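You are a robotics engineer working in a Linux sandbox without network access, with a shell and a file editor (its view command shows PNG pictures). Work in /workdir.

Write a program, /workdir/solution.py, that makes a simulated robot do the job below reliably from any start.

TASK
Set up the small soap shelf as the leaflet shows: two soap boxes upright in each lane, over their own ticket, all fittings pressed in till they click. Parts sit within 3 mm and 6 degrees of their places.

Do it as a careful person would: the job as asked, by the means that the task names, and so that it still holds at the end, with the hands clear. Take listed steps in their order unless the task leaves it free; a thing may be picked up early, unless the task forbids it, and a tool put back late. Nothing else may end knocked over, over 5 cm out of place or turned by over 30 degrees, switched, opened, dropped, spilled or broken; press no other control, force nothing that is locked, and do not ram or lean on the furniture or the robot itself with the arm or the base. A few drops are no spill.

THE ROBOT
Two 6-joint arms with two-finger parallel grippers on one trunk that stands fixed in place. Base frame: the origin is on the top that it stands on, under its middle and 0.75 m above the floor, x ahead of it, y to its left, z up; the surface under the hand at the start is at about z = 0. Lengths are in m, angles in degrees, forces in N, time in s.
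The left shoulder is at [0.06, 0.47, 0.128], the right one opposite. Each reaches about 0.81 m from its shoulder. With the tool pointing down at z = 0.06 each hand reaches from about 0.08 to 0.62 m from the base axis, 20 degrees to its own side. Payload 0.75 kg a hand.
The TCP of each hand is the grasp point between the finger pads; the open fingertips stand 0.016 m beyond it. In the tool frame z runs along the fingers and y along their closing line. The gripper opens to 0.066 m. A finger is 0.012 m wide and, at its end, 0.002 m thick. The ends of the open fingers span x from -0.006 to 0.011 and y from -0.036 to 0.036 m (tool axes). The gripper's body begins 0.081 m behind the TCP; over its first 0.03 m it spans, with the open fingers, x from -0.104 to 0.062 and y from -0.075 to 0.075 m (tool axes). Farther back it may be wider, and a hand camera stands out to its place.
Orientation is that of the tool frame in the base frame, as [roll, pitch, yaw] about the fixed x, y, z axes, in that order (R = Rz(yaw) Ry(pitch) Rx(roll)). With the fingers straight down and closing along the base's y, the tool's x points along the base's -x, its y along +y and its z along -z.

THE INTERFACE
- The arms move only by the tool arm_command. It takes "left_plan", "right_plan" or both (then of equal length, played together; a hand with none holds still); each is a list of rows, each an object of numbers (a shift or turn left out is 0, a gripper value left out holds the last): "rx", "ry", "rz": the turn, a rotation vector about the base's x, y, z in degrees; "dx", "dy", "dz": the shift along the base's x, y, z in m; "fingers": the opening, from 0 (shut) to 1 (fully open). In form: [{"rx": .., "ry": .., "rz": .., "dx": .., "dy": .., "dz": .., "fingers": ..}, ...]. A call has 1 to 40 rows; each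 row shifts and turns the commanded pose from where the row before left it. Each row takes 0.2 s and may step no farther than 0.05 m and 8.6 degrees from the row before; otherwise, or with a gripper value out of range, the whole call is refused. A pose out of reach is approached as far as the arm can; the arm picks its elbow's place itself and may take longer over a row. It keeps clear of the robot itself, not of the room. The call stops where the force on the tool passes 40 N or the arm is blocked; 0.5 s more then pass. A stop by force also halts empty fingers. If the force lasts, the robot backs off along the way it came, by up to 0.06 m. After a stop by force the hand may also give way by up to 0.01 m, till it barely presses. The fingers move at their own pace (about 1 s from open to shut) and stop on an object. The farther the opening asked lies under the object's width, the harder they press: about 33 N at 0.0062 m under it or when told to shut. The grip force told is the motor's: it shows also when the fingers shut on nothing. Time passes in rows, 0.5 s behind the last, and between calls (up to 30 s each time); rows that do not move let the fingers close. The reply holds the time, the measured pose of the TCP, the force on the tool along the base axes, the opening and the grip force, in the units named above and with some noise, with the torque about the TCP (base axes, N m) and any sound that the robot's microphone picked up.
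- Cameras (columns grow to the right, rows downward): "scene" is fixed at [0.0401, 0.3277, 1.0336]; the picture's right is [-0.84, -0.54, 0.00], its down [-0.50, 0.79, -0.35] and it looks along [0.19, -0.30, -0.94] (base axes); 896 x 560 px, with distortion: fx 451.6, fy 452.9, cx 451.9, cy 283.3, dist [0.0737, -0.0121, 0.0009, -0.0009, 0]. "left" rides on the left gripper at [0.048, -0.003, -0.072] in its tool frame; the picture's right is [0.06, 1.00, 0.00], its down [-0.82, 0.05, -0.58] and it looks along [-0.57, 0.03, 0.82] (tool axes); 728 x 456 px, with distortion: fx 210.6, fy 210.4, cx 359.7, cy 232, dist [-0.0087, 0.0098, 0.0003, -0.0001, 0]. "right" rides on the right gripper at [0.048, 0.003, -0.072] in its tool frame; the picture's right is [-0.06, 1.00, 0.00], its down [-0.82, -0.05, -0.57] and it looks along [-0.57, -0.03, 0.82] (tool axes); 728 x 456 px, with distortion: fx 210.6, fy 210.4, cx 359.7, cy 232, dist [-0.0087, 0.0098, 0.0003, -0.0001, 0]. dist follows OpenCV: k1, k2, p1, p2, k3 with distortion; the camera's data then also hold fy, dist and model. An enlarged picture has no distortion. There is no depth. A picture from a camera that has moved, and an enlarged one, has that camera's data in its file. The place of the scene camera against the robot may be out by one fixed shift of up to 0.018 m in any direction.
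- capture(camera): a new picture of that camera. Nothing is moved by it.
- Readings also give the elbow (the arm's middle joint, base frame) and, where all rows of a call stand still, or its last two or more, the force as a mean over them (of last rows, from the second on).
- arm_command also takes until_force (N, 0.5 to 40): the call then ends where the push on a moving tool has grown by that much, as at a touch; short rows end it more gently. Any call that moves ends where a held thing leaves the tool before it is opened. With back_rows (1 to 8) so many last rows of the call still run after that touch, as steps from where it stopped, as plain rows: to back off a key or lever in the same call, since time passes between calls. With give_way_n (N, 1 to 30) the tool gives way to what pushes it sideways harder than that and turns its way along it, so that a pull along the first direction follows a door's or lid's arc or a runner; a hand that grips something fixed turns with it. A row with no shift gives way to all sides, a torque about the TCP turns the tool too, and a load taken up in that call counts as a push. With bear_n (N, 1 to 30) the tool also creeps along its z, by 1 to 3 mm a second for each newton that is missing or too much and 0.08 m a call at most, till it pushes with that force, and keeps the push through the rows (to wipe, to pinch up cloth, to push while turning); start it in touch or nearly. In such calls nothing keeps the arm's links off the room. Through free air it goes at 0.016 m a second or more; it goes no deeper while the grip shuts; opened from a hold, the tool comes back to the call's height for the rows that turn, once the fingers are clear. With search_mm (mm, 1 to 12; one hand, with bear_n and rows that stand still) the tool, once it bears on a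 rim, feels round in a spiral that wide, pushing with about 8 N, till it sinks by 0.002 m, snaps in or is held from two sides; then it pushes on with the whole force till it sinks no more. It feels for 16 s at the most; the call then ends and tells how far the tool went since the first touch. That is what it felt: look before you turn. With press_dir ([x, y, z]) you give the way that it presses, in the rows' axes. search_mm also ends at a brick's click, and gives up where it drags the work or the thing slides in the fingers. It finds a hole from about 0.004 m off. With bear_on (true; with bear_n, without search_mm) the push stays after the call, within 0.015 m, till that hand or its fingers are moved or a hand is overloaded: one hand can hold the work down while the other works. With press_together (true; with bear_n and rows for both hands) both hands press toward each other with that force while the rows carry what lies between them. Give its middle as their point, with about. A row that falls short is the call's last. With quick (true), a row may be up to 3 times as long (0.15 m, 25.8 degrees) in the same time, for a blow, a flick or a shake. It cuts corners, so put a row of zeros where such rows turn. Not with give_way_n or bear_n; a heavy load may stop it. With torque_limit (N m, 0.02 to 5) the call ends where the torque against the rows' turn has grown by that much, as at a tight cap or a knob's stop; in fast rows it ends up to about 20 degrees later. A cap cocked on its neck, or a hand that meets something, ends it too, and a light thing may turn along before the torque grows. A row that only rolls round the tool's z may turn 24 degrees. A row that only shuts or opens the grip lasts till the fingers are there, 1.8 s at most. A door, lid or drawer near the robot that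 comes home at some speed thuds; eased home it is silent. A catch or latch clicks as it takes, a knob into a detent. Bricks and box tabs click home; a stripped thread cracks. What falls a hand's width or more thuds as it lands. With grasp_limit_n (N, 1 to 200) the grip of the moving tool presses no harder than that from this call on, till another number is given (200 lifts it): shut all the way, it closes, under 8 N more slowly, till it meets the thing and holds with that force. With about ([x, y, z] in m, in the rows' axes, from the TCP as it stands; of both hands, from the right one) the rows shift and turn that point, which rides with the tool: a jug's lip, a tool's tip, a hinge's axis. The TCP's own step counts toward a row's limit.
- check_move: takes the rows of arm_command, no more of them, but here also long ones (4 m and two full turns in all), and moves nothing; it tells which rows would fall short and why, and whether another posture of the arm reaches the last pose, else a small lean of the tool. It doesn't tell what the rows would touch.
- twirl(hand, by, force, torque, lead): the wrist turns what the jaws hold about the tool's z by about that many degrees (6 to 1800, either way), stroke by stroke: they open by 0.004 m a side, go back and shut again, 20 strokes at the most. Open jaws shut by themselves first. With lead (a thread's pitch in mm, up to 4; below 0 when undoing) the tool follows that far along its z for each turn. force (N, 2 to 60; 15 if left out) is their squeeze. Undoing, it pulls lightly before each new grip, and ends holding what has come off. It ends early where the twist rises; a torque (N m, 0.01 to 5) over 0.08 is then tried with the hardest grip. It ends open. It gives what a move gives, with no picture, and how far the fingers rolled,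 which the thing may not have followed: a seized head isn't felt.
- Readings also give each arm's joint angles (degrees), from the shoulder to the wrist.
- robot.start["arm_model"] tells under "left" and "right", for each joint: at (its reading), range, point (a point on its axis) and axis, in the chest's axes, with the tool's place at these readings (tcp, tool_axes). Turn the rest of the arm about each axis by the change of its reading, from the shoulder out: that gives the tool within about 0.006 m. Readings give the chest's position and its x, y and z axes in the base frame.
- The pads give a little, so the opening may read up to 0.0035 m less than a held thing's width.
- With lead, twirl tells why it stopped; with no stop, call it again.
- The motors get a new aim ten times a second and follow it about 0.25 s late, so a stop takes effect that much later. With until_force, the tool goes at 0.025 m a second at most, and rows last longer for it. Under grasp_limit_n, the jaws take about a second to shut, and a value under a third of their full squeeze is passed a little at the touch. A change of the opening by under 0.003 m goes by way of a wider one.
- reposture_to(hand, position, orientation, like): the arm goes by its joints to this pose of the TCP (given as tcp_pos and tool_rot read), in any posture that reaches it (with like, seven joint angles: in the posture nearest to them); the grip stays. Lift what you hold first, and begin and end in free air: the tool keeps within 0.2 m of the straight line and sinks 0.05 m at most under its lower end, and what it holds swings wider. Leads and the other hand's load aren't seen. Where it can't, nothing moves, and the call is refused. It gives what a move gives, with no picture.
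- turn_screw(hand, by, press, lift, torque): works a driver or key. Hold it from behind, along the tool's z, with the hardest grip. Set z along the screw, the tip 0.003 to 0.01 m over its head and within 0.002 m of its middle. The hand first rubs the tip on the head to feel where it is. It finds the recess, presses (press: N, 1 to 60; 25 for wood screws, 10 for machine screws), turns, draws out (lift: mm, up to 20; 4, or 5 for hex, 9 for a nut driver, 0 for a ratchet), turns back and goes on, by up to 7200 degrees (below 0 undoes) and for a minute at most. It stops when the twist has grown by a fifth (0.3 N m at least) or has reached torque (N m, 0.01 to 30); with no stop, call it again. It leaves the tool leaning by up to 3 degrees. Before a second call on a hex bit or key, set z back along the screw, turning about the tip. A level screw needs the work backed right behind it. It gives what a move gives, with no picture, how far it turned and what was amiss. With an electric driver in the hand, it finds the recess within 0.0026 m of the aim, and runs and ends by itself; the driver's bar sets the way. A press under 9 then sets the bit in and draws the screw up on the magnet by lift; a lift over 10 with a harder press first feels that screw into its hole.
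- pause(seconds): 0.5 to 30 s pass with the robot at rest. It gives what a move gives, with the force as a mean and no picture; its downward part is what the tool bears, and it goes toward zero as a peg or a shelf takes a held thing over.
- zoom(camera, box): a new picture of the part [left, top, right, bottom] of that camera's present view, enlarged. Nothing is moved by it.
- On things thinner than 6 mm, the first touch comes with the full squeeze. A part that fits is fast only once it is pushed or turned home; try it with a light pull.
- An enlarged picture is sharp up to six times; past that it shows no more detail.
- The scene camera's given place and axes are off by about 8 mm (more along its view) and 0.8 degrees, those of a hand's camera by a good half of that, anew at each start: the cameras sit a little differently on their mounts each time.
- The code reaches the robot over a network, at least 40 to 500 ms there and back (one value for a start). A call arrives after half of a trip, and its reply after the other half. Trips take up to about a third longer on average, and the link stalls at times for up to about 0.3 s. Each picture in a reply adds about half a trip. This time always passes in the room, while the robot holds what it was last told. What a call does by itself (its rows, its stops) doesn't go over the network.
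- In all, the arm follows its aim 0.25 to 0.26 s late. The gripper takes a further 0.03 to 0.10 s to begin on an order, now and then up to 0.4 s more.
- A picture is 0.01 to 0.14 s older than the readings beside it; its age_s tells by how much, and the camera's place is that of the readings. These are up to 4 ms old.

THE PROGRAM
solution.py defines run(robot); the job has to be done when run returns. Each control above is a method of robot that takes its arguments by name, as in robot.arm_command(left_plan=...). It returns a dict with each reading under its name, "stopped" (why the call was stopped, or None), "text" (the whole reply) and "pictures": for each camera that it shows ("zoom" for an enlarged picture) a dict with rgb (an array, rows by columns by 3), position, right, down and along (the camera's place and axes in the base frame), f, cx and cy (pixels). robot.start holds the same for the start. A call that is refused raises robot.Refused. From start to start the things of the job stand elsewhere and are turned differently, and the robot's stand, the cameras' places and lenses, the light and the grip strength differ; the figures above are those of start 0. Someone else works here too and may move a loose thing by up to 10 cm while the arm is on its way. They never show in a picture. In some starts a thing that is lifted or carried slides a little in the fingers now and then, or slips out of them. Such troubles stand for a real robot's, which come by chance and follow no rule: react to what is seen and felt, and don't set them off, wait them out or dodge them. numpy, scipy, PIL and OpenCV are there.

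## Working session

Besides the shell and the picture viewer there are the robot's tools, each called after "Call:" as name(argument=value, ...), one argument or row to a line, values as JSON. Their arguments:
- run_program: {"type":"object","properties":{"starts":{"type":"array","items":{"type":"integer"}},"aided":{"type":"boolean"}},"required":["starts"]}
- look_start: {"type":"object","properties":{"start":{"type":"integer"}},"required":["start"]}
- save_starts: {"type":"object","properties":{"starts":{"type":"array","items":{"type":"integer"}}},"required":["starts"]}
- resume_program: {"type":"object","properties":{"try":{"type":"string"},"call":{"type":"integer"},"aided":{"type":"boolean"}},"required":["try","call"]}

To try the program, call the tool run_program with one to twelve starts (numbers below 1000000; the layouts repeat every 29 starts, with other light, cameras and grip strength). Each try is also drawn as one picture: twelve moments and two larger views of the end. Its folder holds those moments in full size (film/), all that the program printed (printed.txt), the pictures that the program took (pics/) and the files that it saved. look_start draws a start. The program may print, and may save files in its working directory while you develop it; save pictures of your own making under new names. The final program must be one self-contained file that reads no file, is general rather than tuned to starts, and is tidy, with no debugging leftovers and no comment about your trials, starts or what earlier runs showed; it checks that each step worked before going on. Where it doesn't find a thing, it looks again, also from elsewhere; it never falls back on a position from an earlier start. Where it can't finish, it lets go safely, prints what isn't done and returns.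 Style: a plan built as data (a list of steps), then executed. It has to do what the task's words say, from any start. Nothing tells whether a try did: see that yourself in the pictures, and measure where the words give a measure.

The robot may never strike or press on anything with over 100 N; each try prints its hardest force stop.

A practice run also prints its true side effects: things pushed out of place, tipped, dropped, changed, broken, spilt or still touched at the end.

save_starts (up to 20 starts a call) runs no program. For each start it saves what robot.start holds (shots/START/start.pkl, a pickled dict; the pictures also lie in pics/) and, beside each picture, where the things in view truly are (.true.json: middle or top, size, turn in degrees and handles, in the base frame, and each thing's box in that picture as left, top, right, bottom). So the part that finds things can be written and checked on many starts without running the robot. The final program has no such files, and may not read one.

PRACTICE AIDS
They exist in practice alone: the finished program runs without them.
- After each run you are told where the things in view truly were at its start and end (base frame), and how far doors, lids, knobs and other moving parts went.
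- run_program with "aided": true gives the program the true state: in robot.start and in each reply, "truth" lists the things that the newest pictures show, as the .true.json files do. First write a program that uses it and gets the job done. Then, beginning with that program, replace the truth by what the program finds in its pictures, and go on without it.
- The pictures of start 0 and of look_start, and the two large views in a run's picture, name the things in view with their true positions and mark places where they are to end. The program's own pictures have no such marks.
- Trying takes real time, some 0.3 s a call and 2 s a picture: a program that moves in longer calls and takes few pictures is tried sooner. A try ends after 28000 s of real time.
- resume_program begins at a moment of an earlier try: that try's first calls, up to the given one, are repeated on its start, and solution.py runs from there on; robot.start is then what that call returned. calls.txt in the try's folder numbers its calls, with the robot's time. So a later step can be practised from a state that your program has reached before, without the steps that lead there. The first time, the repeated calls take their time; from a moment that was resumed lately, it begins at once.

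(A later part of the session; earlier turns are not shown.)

```bash
cd /workdir; cat src/d_arm.py; cat src/b_parts.py
```

```text
# ---------------------------------------------------------------- an arm

class Trouble(Exception):
    """Something did not go as it should; the step is tried again."""


class NoWay(Trouble):
    """A move cannot be made, and was not begun."""


SHOULDER = np.array([0.06, 0.47, 0.128])
UPPER_ARM, FOREARM, HAND = np.array([0.05955, 0, 0.3]), 0.3, 0.1997
TOOL_AXES = rot_y(np.pi / 2)
LOWEST = np.array([-25, -45, 26, -100, 15, -168]) * DEG
HIGHEST = np.array([140, 66, 165, 100, 120, 168]) * DEG
STIFFNESS = np.array([43, 265, 227, 10, 37, 10])                  # N m per radian
FULL_OPENING, FINGERTIP = 66, 16                                  # mm
TIPS = np.array([3.75, 0, FINGERTIP]) * MM                        # their middle, in the tool's frame
CAMERA = np.array([47.6, 0, -72.3]) * MM
PARKED = np.array([12, -8, 84, 0, 104, 0]) * DEG
BODY = [block(both(26), both(76), (-116, -81)), block((26, 64), both(12), (-98, -70)),
        block((-104, -26), both(32), (-150, -81)), block(both(38), both(38), (-235, -116))]


def finger(opening, side, grow=0.0):
    sections = ((FINGERTIP + grow, -1.5, 9, 0, 2), (-34, -18.5, 20, 4, 23), (-56, -27, 24, 6, 29),
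                (-81, -22, 18, 8, 29))
    return Solid([(x, side * (opening / 2 + y), z) for z, back, front, inner, outer in sections
                  for x in (back - grow, front + grow) for y in (inner - grow, outer + grow)])


@functools.lru_cache(None)
def fingers(opening, grow=0.0):
    return Shape([finger(opening, side, grow) for side in (-1, 1)], spacing=4 * MM)


@functools.lru_cache(None)
def gripper(opening):
    return Shape(fingers(opening).solids + BODY, spacing=5 * MM)


def pointing_down(yaw, tilt=0.0, lean=0.0):
    """Tool axes with the camera facing yaw, and the fingers tilted that way and leant aside."""
    return rot_z(yaw) @ rot_y(-tilt) @ rot_x(lean) @ np.diag([-1.0, 1, -1])


def dead_band(q):
    """The motor aims at which weight and friction leave an arm at rest: their middle and half range."""
    lever = UPPER_ARM[2] * math.sin(q[1] + 0.2) + FOREARM * math.sin(q[1] + q[2])
    return (q - np.array([0, 3.8 * lever, 0, 0, 0, 0]) * DEG,
            np.array([0.15, 0.23 + 1.8 * lever, 0.42, 0.1, 0.18, 0.13]) * DEG)


class Arm:
    """Joint angles here are true ones: the readings plus the offsets that calibration finds."""

    def __init__(self, robot, side):
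        self.robot, self.side = robot, side
        self.sign = 1 if side == "right" else -1
        self.shoulder = SHOULDER * [1, -self.sign, 1]
        self.usual_mount = flat(0, 0, 0.06 * self.sign) @ pose(CAMERA, rot_z(np.pi / 2) @ rot_x(-35.1 * DEG))
        self.mount, self.offsets = self.usual_mount, np.zeros(6)
        self.mounts_told = []       # how far from the usual one each picture has it, by the noisy readings
        self.gains = np.ones(3)
        self.clicks = []            # what it has heard: "snap" as a fitting takes, "pop" as one lets go
        self.looked = []            # the postures in which it has taken a look round
        self.note(robot.start)
        self.aim = dead_band(self.read)[0]

    # kinematics

    def elbow(self, q):
        """The elbow's axis, and the corner where the upper arm bends towards it."""
        turn = rot_z(self.sign * q[0]) @ rot_y(q[1])
        return self.shoulder + turn @ UPPER_ARM, self.shoulder + turn[:, 2] * UPPER_ARM[2]

    def forward(self, q):
        turn = rot_z(self.sign * q[0]) @ rot_y(q[1])
        elbow = self.shoulder + turn @ UPPER_ARM
        turn = turn @ rot_y(q[2] - np.pi / 2)
        wrist = elbow + turn[:, 0] * FOREARM
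        turn = turn @ rot_x(self.sign * q[3]) @ rot_y(q[4]) @ rot_x(self.sign * q[5])
        return pose(wrist + turn[:, 0] * HAND, turn @ TOOL_AXES)

    def backward(self, tool):
        axes = tool[:3, :3] @ TOOL_AXES.T
        x, y, z = tool[:3, 3] - axes[:, 0] * HAND - self.shoulder
        upper, bend = math.hypot(*UPPER_ARM[::2]), math.atan2(*UPPER_ARM[::2])
        far = min(max(math.sqrt(x * x + y * y + z * z), 0.02), upper + FOREARM - 1e-9)
        shoulder = (math.atan2(math.hypot(x, y), z) - bend
                    - math.acos((upper ** 2 + far ** 2 - FOREARM ** 2) / (2 * upper * far)))
        elbow = bend + math.acos((far ** 2 - upper ** 2 - FOREARM ** 2) / (2 * upper * FOREARM))
        waist = math.atan2(y, x)
        m = (rot_z(waist) @ rot_y(shoulder + elbow - np.pi / 2)).T @ axes
        return np.array([self.sign * waist, shoulder, elbow, self.sign * math.atan2(m[1, 0], -m[2, 0]),
                         math.acos(min(m[0, 0], 1)), self.sign * math.atan2(m[0, 1], m[0, 2])])

    def spare(self, q):
        """How far a posture is from the nearest joint limit; below zero beyond it."""
        read = q - self.offsets
        return min((read - LOWEST).min(), (HIGHEST - read).min())

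    def posture(self, tool):
        q = self.backward(tool)
        if self.spare(q) < -5 * DEG:
            raise Trouble(f"out of the {self.side} arm's reach")
        return q

    def jacobian(self, q):
        here = self.forward(q)
        moved = [self.forward(q + step) for step in np.eye(6) * 1e-5]
        return np.array([np.r_[m[:3, 3] - here[:3, 3], turn_between(here, m)] for m in moved]).T / 1e-5

    def sparing(self, q, shoulder):
        """A posture with the shoulder left at an angle, if a slight tilt of the fingers makes up for it."""
        axis = rot_z(self.sign * q[0])[:, 1]
        rates = np.linalg.solve(self.jacobian(q), np.r_[np.cross(self.forward(q)[:3, 2] * 0.02, axis), axis])
        return q + rates * (shoulder - q[1]) / rates[1] if abs(shoulder - q[1]) < abs(rates[1]) * DEG else q

    # readings

    def note(self, reply):
        self.reply = reply
        turn = Rotation.from_euler("xyz", reply[self.side + "_tool_rot"], degrees=True)
        self.read = self.backward(pose(reply[self.side + "_tcp_pos"], turn.as_matrix()))
        self.force = np.array(reply[self.side + "_force"])
        self.opening = reply[self.side + "_gripper_width"] / MM
        self.clicks += re.findall("snap|pop", reply.get("text", "").partition("heard:")[2])

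    @property
    def clicked(self):
        return self.clicks[-1:] == ["snap"]

    @property
    def joints(self):
        return self.read + self.offsets

    @property
    def tool(self):
        return self.forward(self.joints)

    def look(self):
        view = View(self.robot.capture(camera=self.side)["pictures"][self.side], self.gains)
        self.mounts_told.append(to_twist(inverse(self.forward(self.read) @ self.usual_mount) @ view.pose))
        told = self.usual_mount @ from_twist(np.median(self.mounts_told, 0))
        view.read = self.read = self.backward(view.pose @ inverse(told))
        view.arm, view.opening = self, self.opening
        self.locate(view)
        return view

    def locate(self, view):
        """Give a picture its true pose, and blind it where the fingers are."""
        view.tool = self.forward(view.read + self.offsets)
        view.pose = view.tool @ self.mount
        grow = 5.0 if self.mount is self.usual_mount else 1.5
        view.blind = view.empty | (view.paint([(fingers(round(view.opening), grow), view.tool)]) > 0)

    # moves

    def rows(self, aims, pace):
        rows, last = [], self.forward(self.aim)
        for begin, end in zip([self.aim] + aims, aims):
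            for count in itertools.count(max(1, int(np.abs(end - begin).max() / (12 * DEG)))):
                poses = [last] + [self.forward(begin + (end - begin) * (k + 1) / count)
                                  for k in range(count)]
                steps = np.array([np.r_[b[:3, 3] - a[:3, 3], turn_between(a, b) / DEG]
                                  for a, b in zip(poses, poses[1:])])
                if (np.linalg.norm(steps[:, :3], axis=1).max() <= pace
                        and np.linalg.norm(steps[:, 3:], axis=1).max() <= 8.4):
                    break
            rows += [dict(zip(("dx", "dy", "dz", "rx", "ry", "rz"), map(float, s))) for s in steps]
            last = poses[-1]
        return rows

    def command(self, rows):
        for first in range(0, len(rows), 40):
            self.note(self.robot.arm_command(**{self.side + "_plan": rows[first:first + 40]}))
            if self.reply["stopped"]:
                self.aim = self.read
                raise Trouble(self.reply["stopped"].partition(";")[0])

    def go(self, path, opening=None, pace=0.04, touching=False):
        """Move through some postures, aiming each joint as far beyond them as its friction needs."""
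        at, aims = self.read, []
        middle, half = dead_band(at)
        slack = np.clip((self.aim - middle) / half, -1, 1)
        for q in path:
            shoulder = at[1] + self.offsets[1]
            if (q[1] - shoulder) * slack[1] < 0 and not touching:
                q = self.sparing(q, shoulder)
            step = q - self.offsets - at
            moves = np.abs(step) > 0.08 * DEG
            at, slack = at + step * moves, np.where(moves, np.sign(step), slack)
            middle, half = dead_band(at)
            aims.append(middle + half * slack)
        if len(aims) == 1:      # one short row would make the arm overshoot
            aims.insert(0, (self.aim + aims[0]) / 2)
        rows = self.rows(aims, pace) + [{"dz": 0.0}] * (3 if pace > 0.03 else 1)
        if opening is not None:
            rows[0]["fingers"] = opening / FULL_OPENING
        self.command(rows)
        self.aim = aims[-1] if touching else aims[-1] + 0.6 * (self.read - at)

    def leaning(self, force):
        """The change of aim that adds a force on what the hand touches."""
        return np.dot(force, self.jacobian(self.joints)[:3]) / STIFFNESS

    def push(self, tool, force):
        """Aim for a pose with all friction taken up, and so far beyond as to press straight down."""
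        middle, half = dead_band(self.posture(tool) - self.offsets)
        lean = self.leaning((0, 0, -force))
        aim = middle + half * np.sign(lean.round(4)) + lean
        self.command(self.rows([aim], 0.004))
        self.aim = aim

    def wiggle(self, force):
        """Lean to all sides in turn, which works a part down a chamfer that it is stuck on."""
        aims = [self.aim + self.leaning((x, y, 0)) for x, y in arc((0, 0), force, 0, 315, 8)]
        self.command(self.rows(aims + [self.aim], 0.015))

    def relax(self, force=0.0):
        """Stop pushing, but for a little force straight down, without moving."""
        middle, half = dead_band(self.read)
        aim = np.clip(self.aim, middle - half, middle + half) + self.leaning((0, 0, -force))
        self.command(self.rows([aim], 0.01))
        self.aim = aim

    def release(self, opening):
        """Open the fingers just as the last of the push fades."""
        aim = dead_band(self.read)[0]
        self.command(self.rows([aim], 0.04) + [{"fingers": opening / FULL_OPENING}])
        self.aim = aim

    def line(self, *goals, start=None):
        """The postures along straight lines through some tool poses."""
        path, last = [], self.tool if start is None else start
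        for goal in goals:
            count = int(apart(last, goal)[0] / 0.02) + 1
            path += [self.posture(between(last, goal, (k + 1) / count)) for k in range(count)]
            last = goal
        return path

    def set_fingers(self, opening):
        self.command([{"fingers": opening / FULL_OPENING}])
# ---------------------------------------------------------------- the kit (mm)
# Each part has its origin under its middle and its front toward -y; so has the base.

@dataclass(frozen=True)
class Grip:
    axis: int               # of the part, along which the fingers close
    tips: tuple             # where the middle between the fingertips goes
    width: float            # of the part there
    opening: float          # of the fingers on the way in
    cost: float = 0.0
    along: tuple = (0, 0, -1)       # how the fingers point, give or take a tilt

    @property
    def least(self):
        """The opening under which shut fingers are empty."""
        return self.width - min(4, 0.8 * self.width)


@dataclass(frozen=True, eq=False)
class Kind:
    name: str
    colour: str
    count: int
    shape: Shape
    grips: list
    two_faced: bool         # whether it is the same after half a turn

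    def traces(self, eye):
        return [(*self.shape.outline(eye), self.colour)]

    @property
    def height(self):
        return self.shape.corners[:, 2].max() / MM

    def rests(self):
        """The ways in which it can lie that look different."""
        found = []
        for rest in self.shape.rests:
            up = rest[2, :3]
            twins = [up * (-1, -1, 1)] * self.two_faced + [-up] * (len(self.shape.corners) == 8)
            if not any(np.allclose(twin, other[2, :3], atol=0.01) for twin in twins for other in found):
                found.append(rest)
        return found


@dataclass(eq=False)
class Thing:
    kind: Kind
    pose: np.ndarray
    fitted: bool = False    # whether it is in its place on the shelf

    @property
    def body(self):
        return self.kind.shape, self.pose

    @property
    def middle(self):
        return apply(self.pose, self.kind.shape.middle)

    @property
    def upright(self):
        return bool(self.pose[2, 2] > 0.99)


ROUND = 0.6
LANES = {"lavender": -84, "olive": 0, "orange": 84}
DIVIDER = Kind(
    "divider", "white", 4,
    Shape([block(both(7), both(58), (0, 7), ROUND),
           prism([(-58, 6), (58, 6)] + arc((48, 36), 10, 0, 90, 4) + arc((-48, 36), 10, 90, 180, 4),
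                 both(1.5), 0, ROUND)]),
    [Grip(0, (0, y, 18), 3, 22, abs(y) / 2.5) for y in (0, -15, 15, -30, 30)], True)
FENCE = Kind(
    "front fence", "blue", 3,
    Shape([block(both(26), both(7), (0, 7), ROUND), block(both(34), both(1.5), (7, 27), ROUND)]),
    [*(Grip(1, (x, 0, 11), 3, 22, abs(x) / 15) for x in (0, -12, 12)),
     *(Grip(1, (x, 0, 17), 3, 16, 6) for x in (-24, 24))], True)
STOP = Kind(
    "back stop", "red", 3,
    Shape([block(both(22), both(14), (0, 7), ROUND), block(both(22), (-14, -11), (6, 56), ROUND),
           prism([(-12, 6), (14, 6), (14, 40), (-12, 53)], both(2), 0, ROUND)]),
    [Grip(0, (0, 7.5, 29), 4, 20), Grip(0, (0, 9, 37), 4, 20, 0.5), Grip(1, (0, 0, 26), 28, 46, 1.5),
     Grip(1, (-14, -12.5, 40), 3, 22, 1.5), Grip(1, (14, -12.5, 40), 3, 22, 1.5)], False)
FLAG = Kind(
    "flag", "yellow", 1,
    Shape([block(both(10), both(10), (0, 18), ROUND), block(both(3.9), both(3), (17, 64), ROUND),
           prism(arc((0, 82.5), 21.6, 0, 340, 18), both(1.5), 1)]),
    [Grip(1, (0, 0, 24), 6, 22), Grip(1, (0, 0, 36), 6, 24, 2.5), Grip(1, (0, 0, 50), 6, 24, 4),
     Grip(0, (0, 0, 10), 20, 58, 3)], True)
BOXES = {colour: Kind(
    colour + " box", colour, 2, Shape([block(both(37.8), both(14.8), (0, 51.9), ROUND)]),
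    [*(Grip(1, (x, 0, z), 30, 46, abs(x) / 12 + (z - 30) / 20) for x in (0, -12, 12) for z in (30, 38)),
     *(Grip(1, (x, 0, 40), 30, 38, 4 + abs(x) / 14) for x in (0, -28, 28)),
     Grip(1, (0, 0, 22), 30, 46, 0, (0, 0, 1)),
     *(Grip(2, (0, 0, 26), 52, 66, 0, (0, y, 0)) for y in (-1, 1))], True) for colour in LANES}
TICKETS = {colour: Kind(
    colour + " ticket", colour, 1,
    Shape([prism([(-8, 0), (8, 0), (8, 31), (3, 31), (-8, 9)], both(27), 0, ROUND)]),
    [Grip(0, (0, 1, 12), 54, 66), *(Grip(1, (x, 0, 5), 16, 32, 2) for x in (0, -15, 15))], False) for colour in LANES}
KINDS = [*BOXES.values(), DIVIDER, FLAG, STOP, FENCE, *TICKETS.values()]

FLOOR, SEAT, DECK, CHAMFER = 13, 14, 21, 2.5
PLATE = Shape([block(both(152), both(82), (FLOOR, DECK))], spacing=4 * MM)
BASE = Shape([block(both(156), both(86), (0, FLOOR)), *PLATE.solids], spacing=4 * MM)


# ---------------------------------------------------------------- the plan, as the leaflet shows it

@dataclass(frozen=True, eq=False)
class Step:
    kind: Kind
    place: tuple            # of the part in the base's frame
    slot: tuple             # width and length of the slot that it clicks into, if any
    way: list               # poses that lead it there, in the frame of that place
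    release: float = None   # by how much the fingers open, if not as wide as they came
    pull: list = ()         # where a fingertip goes after that, to draw the part up from behind

    @property
    def seat(self):
        return pose(np.array(self.place) * MM)

    def opening(self, grip):
        return grip.width + self.release if self.release else grip.opening

    def __str__(self):
        return f"the {self.kind.name} at {self.place[0]}, {self.place[1]} mm on the base"


def way(*stops):
    return [pose(np.array((0, back, up)) * MM) for back, up in stops]


# There is no room for a finger between two boxes: the rear one goes in leaning back on its heel,
# a little behind its place, and is then drawn forward.
ON_HEEL = pose((0, 17.5 * MM, 0), rot_x(-12 * DEG)) @ pose((0, -15 * MM, 0))
FROM_ABOVE = way((0, 52), (-0.4, 20), (-0.4, 11), (-0.4, 0))
FROM_BEHIND = way((10, 66), (9, 22), (-0.3, 11), (0, 0))
INTO_LANE = way((4.5, 60), (4.5, 44), (4.5, 30), (4, 15), (-0.3, 8), (-0.3, 0))
LEANING = [ON_HEEL @ stop for stop in way((0, 62), (0, 46), (0, 28), (0, 10), (0, 0))]
FORWARD = way((32, 58), (30, 43), (20, 42.5), (15.3, 42.5), (21, 45))

PLAN = [
    *(Step(DIVIDER, (u, 14, SEAT), (15, 117), FROM_ABOVE) for u in (-126, -42, 42, 126)),
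    *(Step(FENCE, (u, -36, SEAT), (53, 15), FROM_ABOVE) for u in LANES.values()),
    *(Step(BOXES[colour], (u, -18, DECK), None, INTO_LANE, 8) for colour, u in LANES.items()),
    *(Step(BOXES[colour], (u, 13.5, DECK), None, LEANING, 4, FORWARD) for colour, u in LANES.items()),
    *(Step(STOP, (u, 44.4, SEAT), (45, 29), FROM_BEHIND, 10) for u in LANES.values()),
    *(Step(TICKETS[colour], (u, -64.7, SEAT), (55, 16.2), FROM_ABOVE) for colour, u in LANES.items()),
    Step(FLAG, (134.5, -64.7, SEAT), (21, 21), FROM_ABOVE, 10),
]
SLOTS = [step.place[:2] + step.slot for step in PLAN if step.slot]


# ---------------------------------------------------------------- how the base looks

def slot_outline(slot, eye):
    """The border of what an eye sees of a slot's light floor."""
    middle, half, eye = np.array(slot[:2]), np.array(slot[2:]) / 2, eye / MM
    sides = {}
    for axis, sign in itertools.product((0, 1), (-1, 1)):
        edges = [(middle[axis] + sign * (half[axis] + more), z)
                 for more, z in ((0, FLOOR), (0, DECK - CHAMFER), (CHAMFER, DECK))]
        shade = [eye[axis] + (at - eye[axis]) * (eye[2] - FLOOR) / (eye[2] - z) for at, z in edges]
        inner = int(np.argmin(np.array(shade) * sign))
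        sides[axis, sign] = (*edges[inner], shade[inner])
    spans = [(sides[axis, -1][2], sides[axis, 1][2]) for axis in (0, 1)]
    if min(high - low for low, high in spans) < 4:
        return np.zeros((0, 3)), np.zeros((0, 3))
    points, outs = [], []
    for (axis, sign), (at, z, _) in sides.items():
        low, high = spans[1 - axis]
        run = np.linspace(low + 2, high - 2, int((high - low) / 3.5) + 1)
        point = np.full((len(run), 3), float(z))
        point[:, axis] = at
        point[:, 1 - axis] = eye[1 - axis] + (run - eye[1 - axis]) * (eye[2] - z) / (eye[2] - FLOOR)
        out = unit(np.cross(np.eye(3)[1 - axis], eye - point))
        points.append(point * MM)
        outs.append(out * np.sign(out[:, axis:axis + 1] * sign))
    return np.vstack(points), np.vstack(outs)


def base_traces(slots):
    """The outlines of the base's dark plate and of these empty slots."""
    def traces(eye):
        point, out = PLATE.outline(eye)
        return [(point, -out, "bright")] + [(*slot_outline(slot, eye), "bright") for slot in slots]
    return traces
```

```bash
cd /workdir; cat src/f_find.py; cat dev/devtools.py; cat dev/w.py
```

```text
# ---------------------------------------------------------------- finding loose parts

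SURE = 0.86                 # a score that leaves no doubt


def nearest_views(views, point, count=8):
    """The pictures that show a point from nearest."""
    near = sorted((view for view in views if view.sees(view.project(point))),
                  key=lambda view: np.linalg.norm(view.pose[:3, 3] - point))
    return [view for view in near[:count] if np.linalg.norm(view.pose[:3, 3] - point) < 0.55]


def blobs(view, colour, fixed, things, on_table=True):
    """Patches of a colour that nothing known explains, each with how promising it is."""
    unknown = ~grown(view.paint([thing.body for thing in things] + fixed * (colour == "white")), 3)
    patch = cv2.morphologyEx(np.uint8(view.mask(colour) & unknown), cv2.MORPH_CLOSE, np.ones((3, 3)))
    count, labels, stats, centres = cv2.connectedComponentsWithStats(patch)
    for k in np.flatnonzero(stats[1:, 4] > 25) + 1:
        at = view.ground(centres[k], 0.02)
        far = np.linalg.norm(at - view.pose[:3, 3])
        pixel = far / view.focal[0] * view.rays(centres[k]).dot(view.rays(centres[k])) ** -0.75
        free = all(shape.distance(apply(inverse(placed), at + (0, 0, 0.01))) > 0 for shape, placed in fixed)
        if free and far < 0.5 and 1e-4 < stats[k, 4] * pixel ** 2 < 0.012:
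            blob = labels == k
            round_it = view.mask("table")[grown(blob, 5) & ~grown(blob, 2)].mean()
            if round_it > 0.15 or not on_table:
                yield round_it - 2 * far, view, blob, centres[k]


def guesses(view, blob, centre, kinds, floor=0.0, count=4):
    """The things, resting at some height, whose silhouettes fit a blob best."""
    x, y, wide, high = cv2.boundingRect(np.uint8(blob))
    half = int(0.9 * max(wide, high)) + 6
    corner, scale = np.int32(centre) - half, 32 / half
    window = np.array([[scale, 0, 0], [0, scale, 0]]) - np.c_[np.zeros((2, 2)), (corner - 0.5) * scale + 0.5]
    own, table = (cv2.warpAffine(np.float32(m), window, (64, 64)) for m in (blob, view.mask("table")))
    found = []
    for kind in kinds:
        for rest in kind.rests:
            middle = apply(rest, kind.shape.middle) + (0, 0, floor)
            at = view.ground(centre, middle[2])
            options = []
            for yaw in np.arange(0, 180 if kind.two_faced and rest is kind.rests[0] else 360, 12) * DEG:
                placed = flat(*at[:2], yaw, floor) @ pose(middle * (-1, -1, 0)) @ rest
                shade = np.float32(view.paint([(kind.shape, placed)], corner, (64, 64), scale))
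                hit, miss = (cv2.matchTemplate(np.pad(m, 10), shade, cv2.TM_CCORR) for m in (own, table))
                overlap = hit / (own.sum() + 0.7 * miss + 0.3 * (shade.sum() - hit))
                row, column = np.unravel_index(overlap.argmax(), overlap.shape)
                moved = view.ground(centre + (np.array([column, row]) - 10) / scale, middle[2]) - at
                options.append((overlap.max(), Thing(kind, shifted(placed, moved))))
            values = np.array([value for value, _ in options])
            peaks = (values >= np.roll(values, 1)) & (values >= np.roll(values, -1))
            found += [(value + 0.08 * (rest is kind.rests[0]), thing)
                      for (value, thing), peak in zip(options, peaks) if peak and value > 0.45]
    return [thing for _, thing in sorted(found, key=lambda item: -item[0])[:count]]


def agreement(views, thing, others, unseen=0.0):
    """How well the pictures bear a thing out, from 0 to 1; near to unseen where others hide it."""
    near = [other.body for other in others if np.linalg.norm(other.middle - thing.middle) < 0.2]
    scores, weights = [], []
    for view in views:
        pixels = view.project(apply(thing.pose, thing.kind.shape.corners))
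        low, high = np.clip(np.int32([pixels.min(0) - 12, pixels.max(0) + 12]), 0, view.size)
        if (high - low).min() < 4:
            continue
        window = np.s_[low[1]:high[1], low[0]:high[0]]
        far = np.linalg.norm(thing.middle - view.pose[:3, 3])
        shown = ~view.blind[window] & ~grown(view.paint(near, low, high - low), 1)
        shade = view.paint([thing.body], low, high - low) > 0
        step = int(np.clip(MM * view.focal[0] / far, 1, 3))
        inside, ring = shade & shown, grown(shade, 4 * step) & ~grown(shade, step) & shown
        if inside.sum() > 20 and ring.any():
            own, table = view.mask(thing.kind.colour)[window], view.mask("table")[window]
            hit, miss = own[inside].mean(), table[inside].mean()
            scores.append(hit / (0.3 + 0.7 * (hit + miss)) * (1 - 0.8 * own[ring].mean()))
            weights.append(inside.sum() / shade.sum() / far)
    return (np.dot(scores, weights) + 0.5 * unseen) / (sum(weights) + 0.5)


def best_guess(views, patch, kinds, things):
    """The thing that explains a blob best in all the pictures, and its score."""
    best = (0.0, None)
    for thing in guesses(*patch, kinds):
        near = nearest_views(views, thing.middle)
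        if agreement(near, thing, things) > 0.2:
            for reach, turn, step in ((21, 12, 3), (9, 3, 1.5)):
                thing.pose = slide_to_edges(near, thing.kind.traces, thing.pose, (),
                                            reach * MM, turn * DEG, step * MM)
            score = agreement(near, thing, things) + 0.03 * thing.upright
            best = max(best, (score, thing), key=lambda item: item[0])
    return best


def wanting(things):
    return [kind for kind in KINDS if sum(thing.kind is kind for thing in things) < kind.count]


def find_things(views, fixed, others, least=0.62):
    """The parts that the pictures show besides the others, each with its score."""
    found, doubtful = {}, {}

    def keep(thing, score):
        if all(gap(thing.body, body) > -5 * MM for body in fixed + [t.body for t in [*others, *found]]):
            found[thing] = score

    for colour in dict.fromkeys(kind.colour for kind in KINDS):
        patches = [patch for view in views for patch in blobs(view, colour, fixed, others)]
        tried = np.zeros((0, 3))
        for _, view, blob, centre in sorted(patches, key=lambda patch: -patch[0]):
            things, at = [*others, *found], view.ground(centre, 0.02)
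            if (grown(view.paint([thing.body for thing in things]), 3)[blob].mean() > 0.5
                    or (np.linalg.norm(tried - at, axis=1) < 0.05).sum() > 3):
                continue
            score, thing = best_guess(views, (view, blob, centre),
                                      [kind for kind in KINDS if kind.colour == colour], things)
            if score > SURE:
                keep(thing, score)
            else:
                tried = np.vstack([tried, at])
                if score > least:
                    doubtful[thing] = score
    for thing in sorted(doubtful, key=doubtful.get, reverse=True):
        things = [*others, *found]
        if thing.kind in wanting(things) and agreement(nearest_views(views, thing.middle), thing, things) > least:
            keep(thing, doubtful[thing])
    return found


# ---------------------------------------------------------------- finding a part that has moved or fallen

def tumbled(views, eye, guess, things):
    """Poses like a guess for a thing that may lean on others or lie on top of them, with their scores."""
    kind, middle, ray = guess.kind, guess.kind.shape.middle, guess.middle - eye
    start = max((Thing(kind, shifted(guess.pose, ray * up / ray[2])) for up in np.arange(-0.01, 0.05, 0.01)),
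                key=lambda thing: agreement(views, thing, things))
    if agreement(views, start, things) < 0.3:
        return
    hiders = [thing for thing in things if np.linalg.norm(thing.middle - start.middle) < 0.15]
    for tilt in [(0, 0), *arc((0, 0), 30 * DEG, 0, 270, 4)]:
        axis = np.r_[tilt, 0] @ start.pose[:3, :3]
        tilted = start.pose @ pose(middle) @ from_twist(np.r_[0, 0, 0, axis]) @ pose(-middle)
        fit = fit_edges(views, kind.traces, tilted, spread(20 * MM, 30 * DEG, about=middle), hiders,
                        (14, 14, 10, 7, 5, 3, 2, 1.5))
        thing = Thing(kind, fit.pose)
        yield (agreement(views, thing, things) + fit.support) / 2, thing


def settled(thing):
    """The same thing at rest on the table, if it very nearly is."""
    shape = thing.kind.shape
    for rest in shape.rests:
        up = thing.pose[:3, :3] @ rest[2, :3]
        placed = pose(thing.middle) @ from_twist(np.r_[0, 0, 0, np.cross(up, (0, 0, 1))])
        placed = placed @ pose(rotation=thing.pose[:3, :3]) @ pose(-shape.middle)
        lowest = apply(placed, shape.corners)[:, 2].min()
        if up[2] > math.cos(6 * DEG) and abs(lowest) < 5 * MM:
            return Thing(thing.kind, raised(placed, -lowest))
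    return thing


def right_way_up(views, box):
    """A box turned as its label tells, whose upper half bears the bold name; none if in doubt."""
    across, heights = np.meshgrid(np.arange(-16, 17, 2), np.arange(5, 47.1, 0.5))
    evidence = 1.6 * box.pose[2, 2]
    for view in views:
        facing = unit(apply(inverse(box.pose), view.pose[:3, 3]) - box.kind.shape.middle)[1]
        pixels = view.project(apply(box.pose, np.dstack([across, 0 * across + 15 * np.sign(facing), heights]) * MM))
        if abs(facing) > 0.25 and view.sees(pixels).all():
            pale = sample(view.rgb, pixels).min(2).mean(1)
            blank = cv2.morphologyEx(pale[None], cv2.MORPH_CLOSE, np.ones((1, 21)))[0]
            above = heights[:, 0] - heights[np.convolve(blank, np.ones(51), "same").argmax(), 0]
            evidence += (blank - pale) @ (np.clip(above / 3, -1, 1) * (abs(above) < 11)) / (blank.max() + 1)
    if abs(evidence) > 1.4:
        return box if evidence > 0 else Thing(box.kind, box.pose @ pose(2 * box.kind.shape.middle, rot_y(np.pi)))


def find_fallen(views, fixed, others, kind):
    """A part of some kind that the pictures show besides the others, however it lies; none if in doubt."""
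    best, tried = (0.66, None), np.zeros((0, 3))
    patches = [patch for view in views for patch in blobs(view, kind.colour, fixed, others, on_table=False)]
    for _, view, blob, centre in sorted(patches, key=lambda patch: -patch[0]):
        at = view.ground(centre, 0.02)
        if best[0] < 0.82 and len(tried) < 12 and (np.linalg.norm(tried - at, axis=1) < 0.05).sum() < 3:
            tried = np.vstack([tried, at])
            on_base = gap((kind.shape, pose(at)), fixed[-1]) < 0
            for guess in guesses(view, blob, centre, [kind], 0.04 * on_base):
                for score, thing in tumbled(nearest_views(views, guess.middle), view.pose[:3, 3], guess, others):
                    DEV.tumbled(thing, score)
                    if score > best[0] and all(gap(thing.body, other.body) > -5 * MM for other in others):
                        best = (score, settled(thing))
    return best[1]


def find_changes(views, fixed, others):
    """The parts that have been moved or have fallen. Boxes are apt to end up leaning on something."""
    found = [thing for thing, score in find_things(views, fixed, others).items()
             if score > SURE or thing.kind not in BOXES.values()]
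    for kind in wanting(others + found):
        found += filter(None, [find_fallen(views, fixed, others + found, kind)])
    return list(filter(None, (right_way_up(views, thing) if thing.kind in BOXES.values() else thing
                              for thing in found)))
from load import *
import core,time
KIND={k.name:k for k in KINDS}
def tw(a,b): return to_twist(inverse(a)@b)/[MM,MM,MM,DEG,DEG,DEG]
def f1(a): return '['+' '.join('%.1f'%x for x in a)+']'
def slant(T): return round(np.degrees(np.arccos(min(1,-T[2,2]))))
class Dev:
    job=None; n=0; f=None; frame=np.eye(4); truth=None; tbase=None
    def true(s,thing,p):
        if not s.truth: return ''
        T=s.truth['things'] if isinstance(s.truth,dict) else s.truth
        for t in T:
            if 'base' in t['name']: s.tbase=flat(*t['centre'][:2],t['yaw']*DEG)
        if s.tbase is None: return ''
        p=s.tbase@inverse(s.job.world.base)@p; m=apply(p,thing.kind.shape.middle)
        T=[t for t in T if thing.kind.name.split()[-1] in t['name']]
        if not T: return ' | no truth'
        t=min(T,key=lambda t:np.linalg.norm(m-t['centre']))
        if np.linalg.norm(m-t['centre'])>.04: return ' | far'
        return f" | true-mine {f1((t['centre']-m)@p[:3,:3]/MM)} yaw {((t['yaw']-yaw_of(p)/DEG+90)%(180 if thing.kind.two_faced else 360)-90):.1f} tilt {t['tilt']} vs {np.degrees(np.arccos(min(1,p[2,2]))):.1f}"
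    def log(s,*a):
        if s.f is None: s.f=open('log.txt','w')
        print(*a,file=s.f,flush=True)
    def save(s,tag,img): cv2.imwrite(f'v{s.n:02d}{tag}.jpg',img[:,:,::-1])
    def move(s,job,step,m):
        s.n+=1; s.job=job; s.frame=job.world.base
        s.log(f'#{s.n} call {s.calls()} t={m.arm.reply["t"]:.0f} {step} {m.arm.side} {"final" if m.step else "RELAY to "+f1(m.way[-1][:3,3]/MM)} from {f1(m.thing.middle/MM)} tips {m.hold.grip.tips} slant {slant(m.thing.pose@m.hold.tool)}/{slant(m.way[-1]@m.hold.tool)}')
        s.dump(job)
        for t in job.world.things: t.logged=1
    def calls(s): return getattr(s.job.arms[0].robot,'n','?')
    def dump(s,job):
        w=job.world
        pickle.dump(dict(base=w.base,arms=[(a.offsets,a.mount,a.gains,a.aim,a.mounts_told) for a in job.arms],things=[(t.kind.name,t.pose,t.fitted) for t in w.things],room=[x.corners for x in w.room.solids],clutter=w.clutter.astype('f4'),done=[PLAN.index(d) for d in job.done]),open(f'state{s.calls()}.pkl','wb'))
    def seen(s,view,job,thing,fit):
        s.log(f'  seen {fit.support:.2f} {fit.count} {f1(tw(thing.pose,fit.pose))}'+s.true(thing,fit.pose)); s.save('a',draw(view,thing.kind.traces,fit.pose,job.world.near(thing.middle,thing)))
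    def held(s,view,load,fit):
        pickle.dump(dict(side=load.arm.side,kind=load.thing.kind.name,pose=load.pose,tool=view.tool,cam=view.pose,opening=view.opening,gains=load.arm.gains,truth=s.truth,base=s.job.world.base,grip=(load.grip.axis,load.grip.tips),rgb=cv2.imencode('.png',np.uint8(np.clip(view.raw*view.balance+.5,0,255)))[1],focal=view.focal,centre=view.centre,empty=np.packbits(view.empty)),open(f'held{s.calls()}.pkl','wb'))
        s.log(f'  held {fit.support:.2f} {fit.count} {f1(tw(view.tool@load.pose,fit.pose))} open {load.arm.opening:.1f}'+s.true(load.thing,fit.pose)); s.img=draw(view,load.thing.kind.traces,fit.pose); s.save('b',s.img)
    def base(s,view,job,traces,fit):
        at=np.eye(4); at[:3,3]=apply(inverse(job.world.base),view.tool[:3,3])*(1,1,0)
        s.log(f'  base {fit.support:.2f} {fit.count} {f1(tw(job.world.base@at,fit.pose@at))}'); s.save('b',draw(view,lambda eye:traces,fit.pose,(),img=s.img,col=(255,0,255)))
    def moved(s,arm,tool,heard=''):
        R=s.frame[:3,:3]; s.log(f'    at {f1((apply(arm.tool,TIPS)-apply(tool,TIPS))@R/MM)} {f1(turn_between(tool,arm.tool)@R/DEG)} F {f1(arm.force@R)} {heard.strip()}')
    def world(s,job,views):
        s.log('  world: wanting',[k.name for k in wanting(job.world.things)],[(t.kind.name,f1(t.middle/MM),'up' if t.upright else 'LYING') for t in job.world.things if not t.fitted and getattr(t,'logged',0)==0 or not t.upright])
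        for t in job.world.things: t.logged=1
    def trouble(s,job,t):
        s.log(f'  TROUBLE at call {s.calls()}: {t}; open {job.busy.opening:.1f} tips {f1(apply(job.busy.tool,TIPS)/MM)}')
        if getattr(s,'stop',0): raise SystemExit
    def gripped(s,arm,grip): s.log(f'  gripped {arm.opening:.1f} of {grip.width} F {arm.reply[arm.side+"_grip_force"]}')
    def check(s,view,job,thing,seen):
        s.log(f'  check {seen:.2f}'+s.true(thing,thing.pose)); s.save('c',draw(view,thing.kind.traces,thing.pose,job.world.near(thing.middle,thing)))
DEV=core.DEV=Dev()
class Counted:
    def __init__(s,robot,n=0): s.r=robot; s.n=n; s.start=robot.start; s.Refused=robot.Refused; s.rec=open('rec.pkl','wb')
    def __getattr__(s,k):
        def call(**kw):
            s.n+=1; t0=time.time(); r=getattr(s.r,k)(**kw)
            pickle.dump((s.n,k,kw,{a:b for a,b in r.items() if a not in('pictures','text')},[(a.aim,) for a in DEV.job.arms] if DEV.job else 0,time.time()-t0),s.rec); s.rec.flush()
            if r.get('truth'): DEV.truth=r['truth']
            if 'heard' in r['text'] or r['stopped']: DEV.log('    >> call',s.n,k,(r['stopped'] or '')[:90],r['text'].partition('heard')[2].strip().split('\n')[0])
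            return r
        return call
def restore(robot,path,n):
    d=pickle.load(open(path,'rb')); robot.start.setdefault('pictures',{})
    for side in('left','right'): robot.start['pictures'].setdefault(side,{'rgb':np.zeros((4,4,3),'u1')})
    job=Job(Counted(robot,n)); w=job.world; w.base=d['base']
    for a,c in zip(job.arms,d['arms']):
        a.offsets,a.mount,a.gains=c[:3]; a.mounts_told=c[4] if len(c)>4 else [np.zeros(6)]*999
        if len(c)>3 and abs(c[3]-a.aim).max()<2*DEG: a.aim=c[3]
        elif n: print('aim differs',a.side,(c[3]-a.aim)/DEG)
    w.things=[Thing(KIND[k],p,f) for k,p,f in d['things']]; w.room=Shape([Solid(c/MM) for c in d['room']],12*MM); w.clutter=d['clutter']; job.focus=w.base[:3,3]; job.done=[PLAN[i] for i in d['done']]
    DEV.job=job
    return job
Dev.tumbled=lambda s,t,sc:sc>.62 and s.log('    tumbled',t.kind.name,f1(t.middle/MM),f1(t.pose[2,:3]),round(sc,2))
def _crash(s):
    import traceback; s.log(traceback.format_exc())
Dev.crash=_crash
from rec1 import *
from devtools import *
def state(path,start):
    st=pickle.load(open(f'/workdir/shots/{start}/start.pkl','rb'))
    class F: 
        Refused=Exception
        def __init__(s): s.start=st
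    import os; cwd=os.getcwd(); os.chdir('/tmp'); job=restore(F(),os.path.join(cwd,path),0); os.chdir(cwd); return job
def why(W,arm,q,op,ign=None):
    tool=arm.forward(q); o=[]
    for nm,shape in(('fingers',fingers(op)),*((f'body{i}',Shape([b],5*MM)) for i,b in enumerate(BODY))):
      for (n,b),m in zip(list(zip(('room','stand','base'),W.fixed))+[(t.kind.name,t.body) for t in W.things if t is not ign],[10,8,1]+[1 if t.fitted else 4 for t in W.things if t is not ign]):
        g=gap((shape,tool),b)
        if g<(m+2)*MM: o.append((nm,n,round(g/MM)))
    elbow,corner=arm.elbow(q); wrist = tool[:3, 3] - tool[:3, 2] * HAND
    l1=np.linspace(arm.shoulder, elbow, 10); l2=np.linspace(elbow, wrist + unit(elbow - wrist) * 0.105, 8)
    for n,g in(('upper',gripper(op).nearest(apply(inverse(tool),l1),.1)-.025),('fore',gripper(op).nearest(apply(inverse(tool),l2),.1)-.025),('elbow',W.room.nearest(np.r_[l1,l2,[corner]],.1)-.045),('clutter',gripper(op).nearest(apply(inverse(tool),W.clutter),.1)-.006),('table',apply(tool,gripper(op).corners)[:,2].min()-.002)):
        if g<.002: o.append((n,round(g/MM)))
    return o
def explain(W,opts,k=8):
    for o in sorted(opts,key=lambda o:o.strain)[:k]: print('  ',o.arm.side,o.hold.grip.tips,round(o.strain,1),round(o.cost,1),slant(o.way[-1]@o.hold.tool),[why(W,o.arm,o.arm.backward(w@o.hold.tool),o.opening,o.thing) for w in (o.way[-1],o.way[0])])
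def pic_of(run):
    """call number -> picture number"""
    caps=[r[0] for r in recs(run+'/rec.pkl') if r[1]=='capture']
    nums=sorted({int(os.path.basename(f).split('_')[0]) for f in glob.glob(run+'/pics/*.png')}-{0})
    return dict(zip(caps,nums[-len(caps):]))
def cmap(W,box=(.2,.8,-.75,-.2),s=1500):
    "top view of the clutter's heights: x up, y left"
    x0,x1,y0,y1=box; img=np.zeros((int((x1-x0)*s),int((y1-y0)*s),3),'u1'); P=lambda p:(int((y1-p[1])*s),int((x1-p[0])*s))
    for c in W.clutter[np.argsort(W.clutter[:,2])]:
        a=np.array(P(c)); cv2.rectangle(img,a-3,a+3,cv2.applyColorMap(np.uint8([[c[2]/.15*255]]),cv2.COLORMAP_JET)[0,0].tolist(),-1)
    for o in W.things: cv2.polylines(img,[cv2.convexHull(np.int32([P(p) for p in apply(o.pose,o.kind.shape.corners)]))],True,(255,255,255),1)
    for k in np.arange(0,.9,.1):
        cv2.putText(img,'%.1f'%k,(2,P((k,0))[1]),0,.4,(255,255,255)); cv2.putText(img,'%.1f'%-k,(P((0,-k))[0],12),0,.4,(255,255,255))
    return img
```

```bash
cd /workdir; cat runs/054_start97/printed.txt | head -40; grep -n "TROUBLE\|^#" runs/054_start97/log.txt | head -50; ls runs/054_start97 | head -80
```

```text
At the divider at 126, 14 mm on the base: no free way for the left arm.
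At the divider at 126, 14 mm on the base: no free way for the left arm.
At the divider at 126, 14 mm on the base: no free way for the left arm.
At the divider at 126, 14 mm on the base: no free way for the left arm.
At the divider at 126, 14 mm on the base: no free way for the left arm.
At the divider at 126, 14 mm on the base: no free way for the left arm.
At the divider at 126, 14 mm on the base: no free way for the left arm.
At the divider at 126, 14 mm on the base: no free way for the left arm.
At the divider at 126, 14 mm on the base: no free way for the left arm.
At the divider at 126, 14 mm on the base: no free way for the left arm.
Giving up: the divider at 126, 14 mm on the base could not be placed.
While letting go: no free way for the left arm.
While letting go: no free way for the left arm.
While letting go: no free way for the left arm.
Not done: the divider at 126, 14 mm on the base.
Not done: the front fence at -84, -36 mm on the base.
Not done: the front fence at 0, -36 mm on the base.
Not done: the front fence at 84, -36 mm on the base.
Not done: the lavender box at -84, -18 mm on the base.
Not done: the olive box at 0, -18 mm on the base.
Not done: the orange box at 84, -18 mm on the base.
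Not done: the lavender box at -84, 13.5 mm on the base.
Not done: the olive box at 0, 13.5 mm on the base.
Not done: the orange box at 84, 13.5 mm on the base.
Not done: the back stop at -84, 44.4 mm on the base.
Not done: the back stop at 0, 44.4 mm on the base.
Not done: the back stop at 84, 44.4 mm on the base.
Not done: the lavender ticket at -84, -64.7 mm on the base.
Not done: the olive ticket at 0, -64.7 mm on the base.
Not done: the orange ticket at 84, -64.7 mm on the base.
Not done: the flag at 134.5, -64.7 mm on the base.
3 of 20 parts are in place.
cpu 119
1:#1 call 81 t=148 the divider at -126, 14 mm on the base left final from [306.9 227.6 23.0] tips (0, 0, 18) slant 0/0
16:#2 call 99 t=241 the divider at -42, 14 mm on the base left final from [207.5 388.3 23.0] tips (0, 0, 18) slant 10/10
31:#3 call 116 t=272 the divider at 42, 14 mm on the base left final from [444.6 497.4 23.0] tips (0, 0, 18) slant 20/20
47:#4 call 134 t=307 the divider at 126, 14 mm on the base left RELAY to [140.0 -60.0 0.0] from [565.6 276.4 23.0] tips (0, 0, 18) slant 5/5
53:  TROUBLE at call 143: no free way for the left arm; open 1.9 tips [564.4 279.5 61.8]
54:  TROUBLE at call 144: no free way for the left arm; open 1.9 tips [565.3 279.3 65.6]
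55:  TROUBLE at call 145: no free way for the left arm; open 1.9 tips [565.8 279.0 67.1]
56:  TROUBLE at call 146: no free way for the left arm; open 1.9 tips [565.6 279.2 67.8]
57:  TROUBLE at call 147: no free way for the left arm; open 1.9 tips [565.5 279.2 68.3]
58:  TROUBLE at call 148: no free way for the left arm; open 1.9 tips [565.5 279.4 68.9]
59:  TROUBLE at call 149: no free way for the left arm; open 1.9 tips [565.3 279.0 69.6]
60:  TROUBLE at call 150: no free way for the left arm; open 1.9 tips [565.2 279.1 70.3]
61:  TROUBLE at call 151: no free way for the left arm; open 1.9 tips [565.2 279.3 70.9]
62:  TROUBLE at call 152: no free way for the left arm; open 1.9 tips [565.3 279.1 71.6]
calls.txt
film
film.png
held109.pkl
held126.pkl
held92.pkl
log.txt
pics
printed.txt
rec.pkl
solution.py
state116.pkl
state134.pkl
state81.pkl
state99.pkl
v01a.jpg
v01b.jpg
v02a.jpg
v02b.jpg
v03a.jpg
v03b.jpg
v04a.jpg
```

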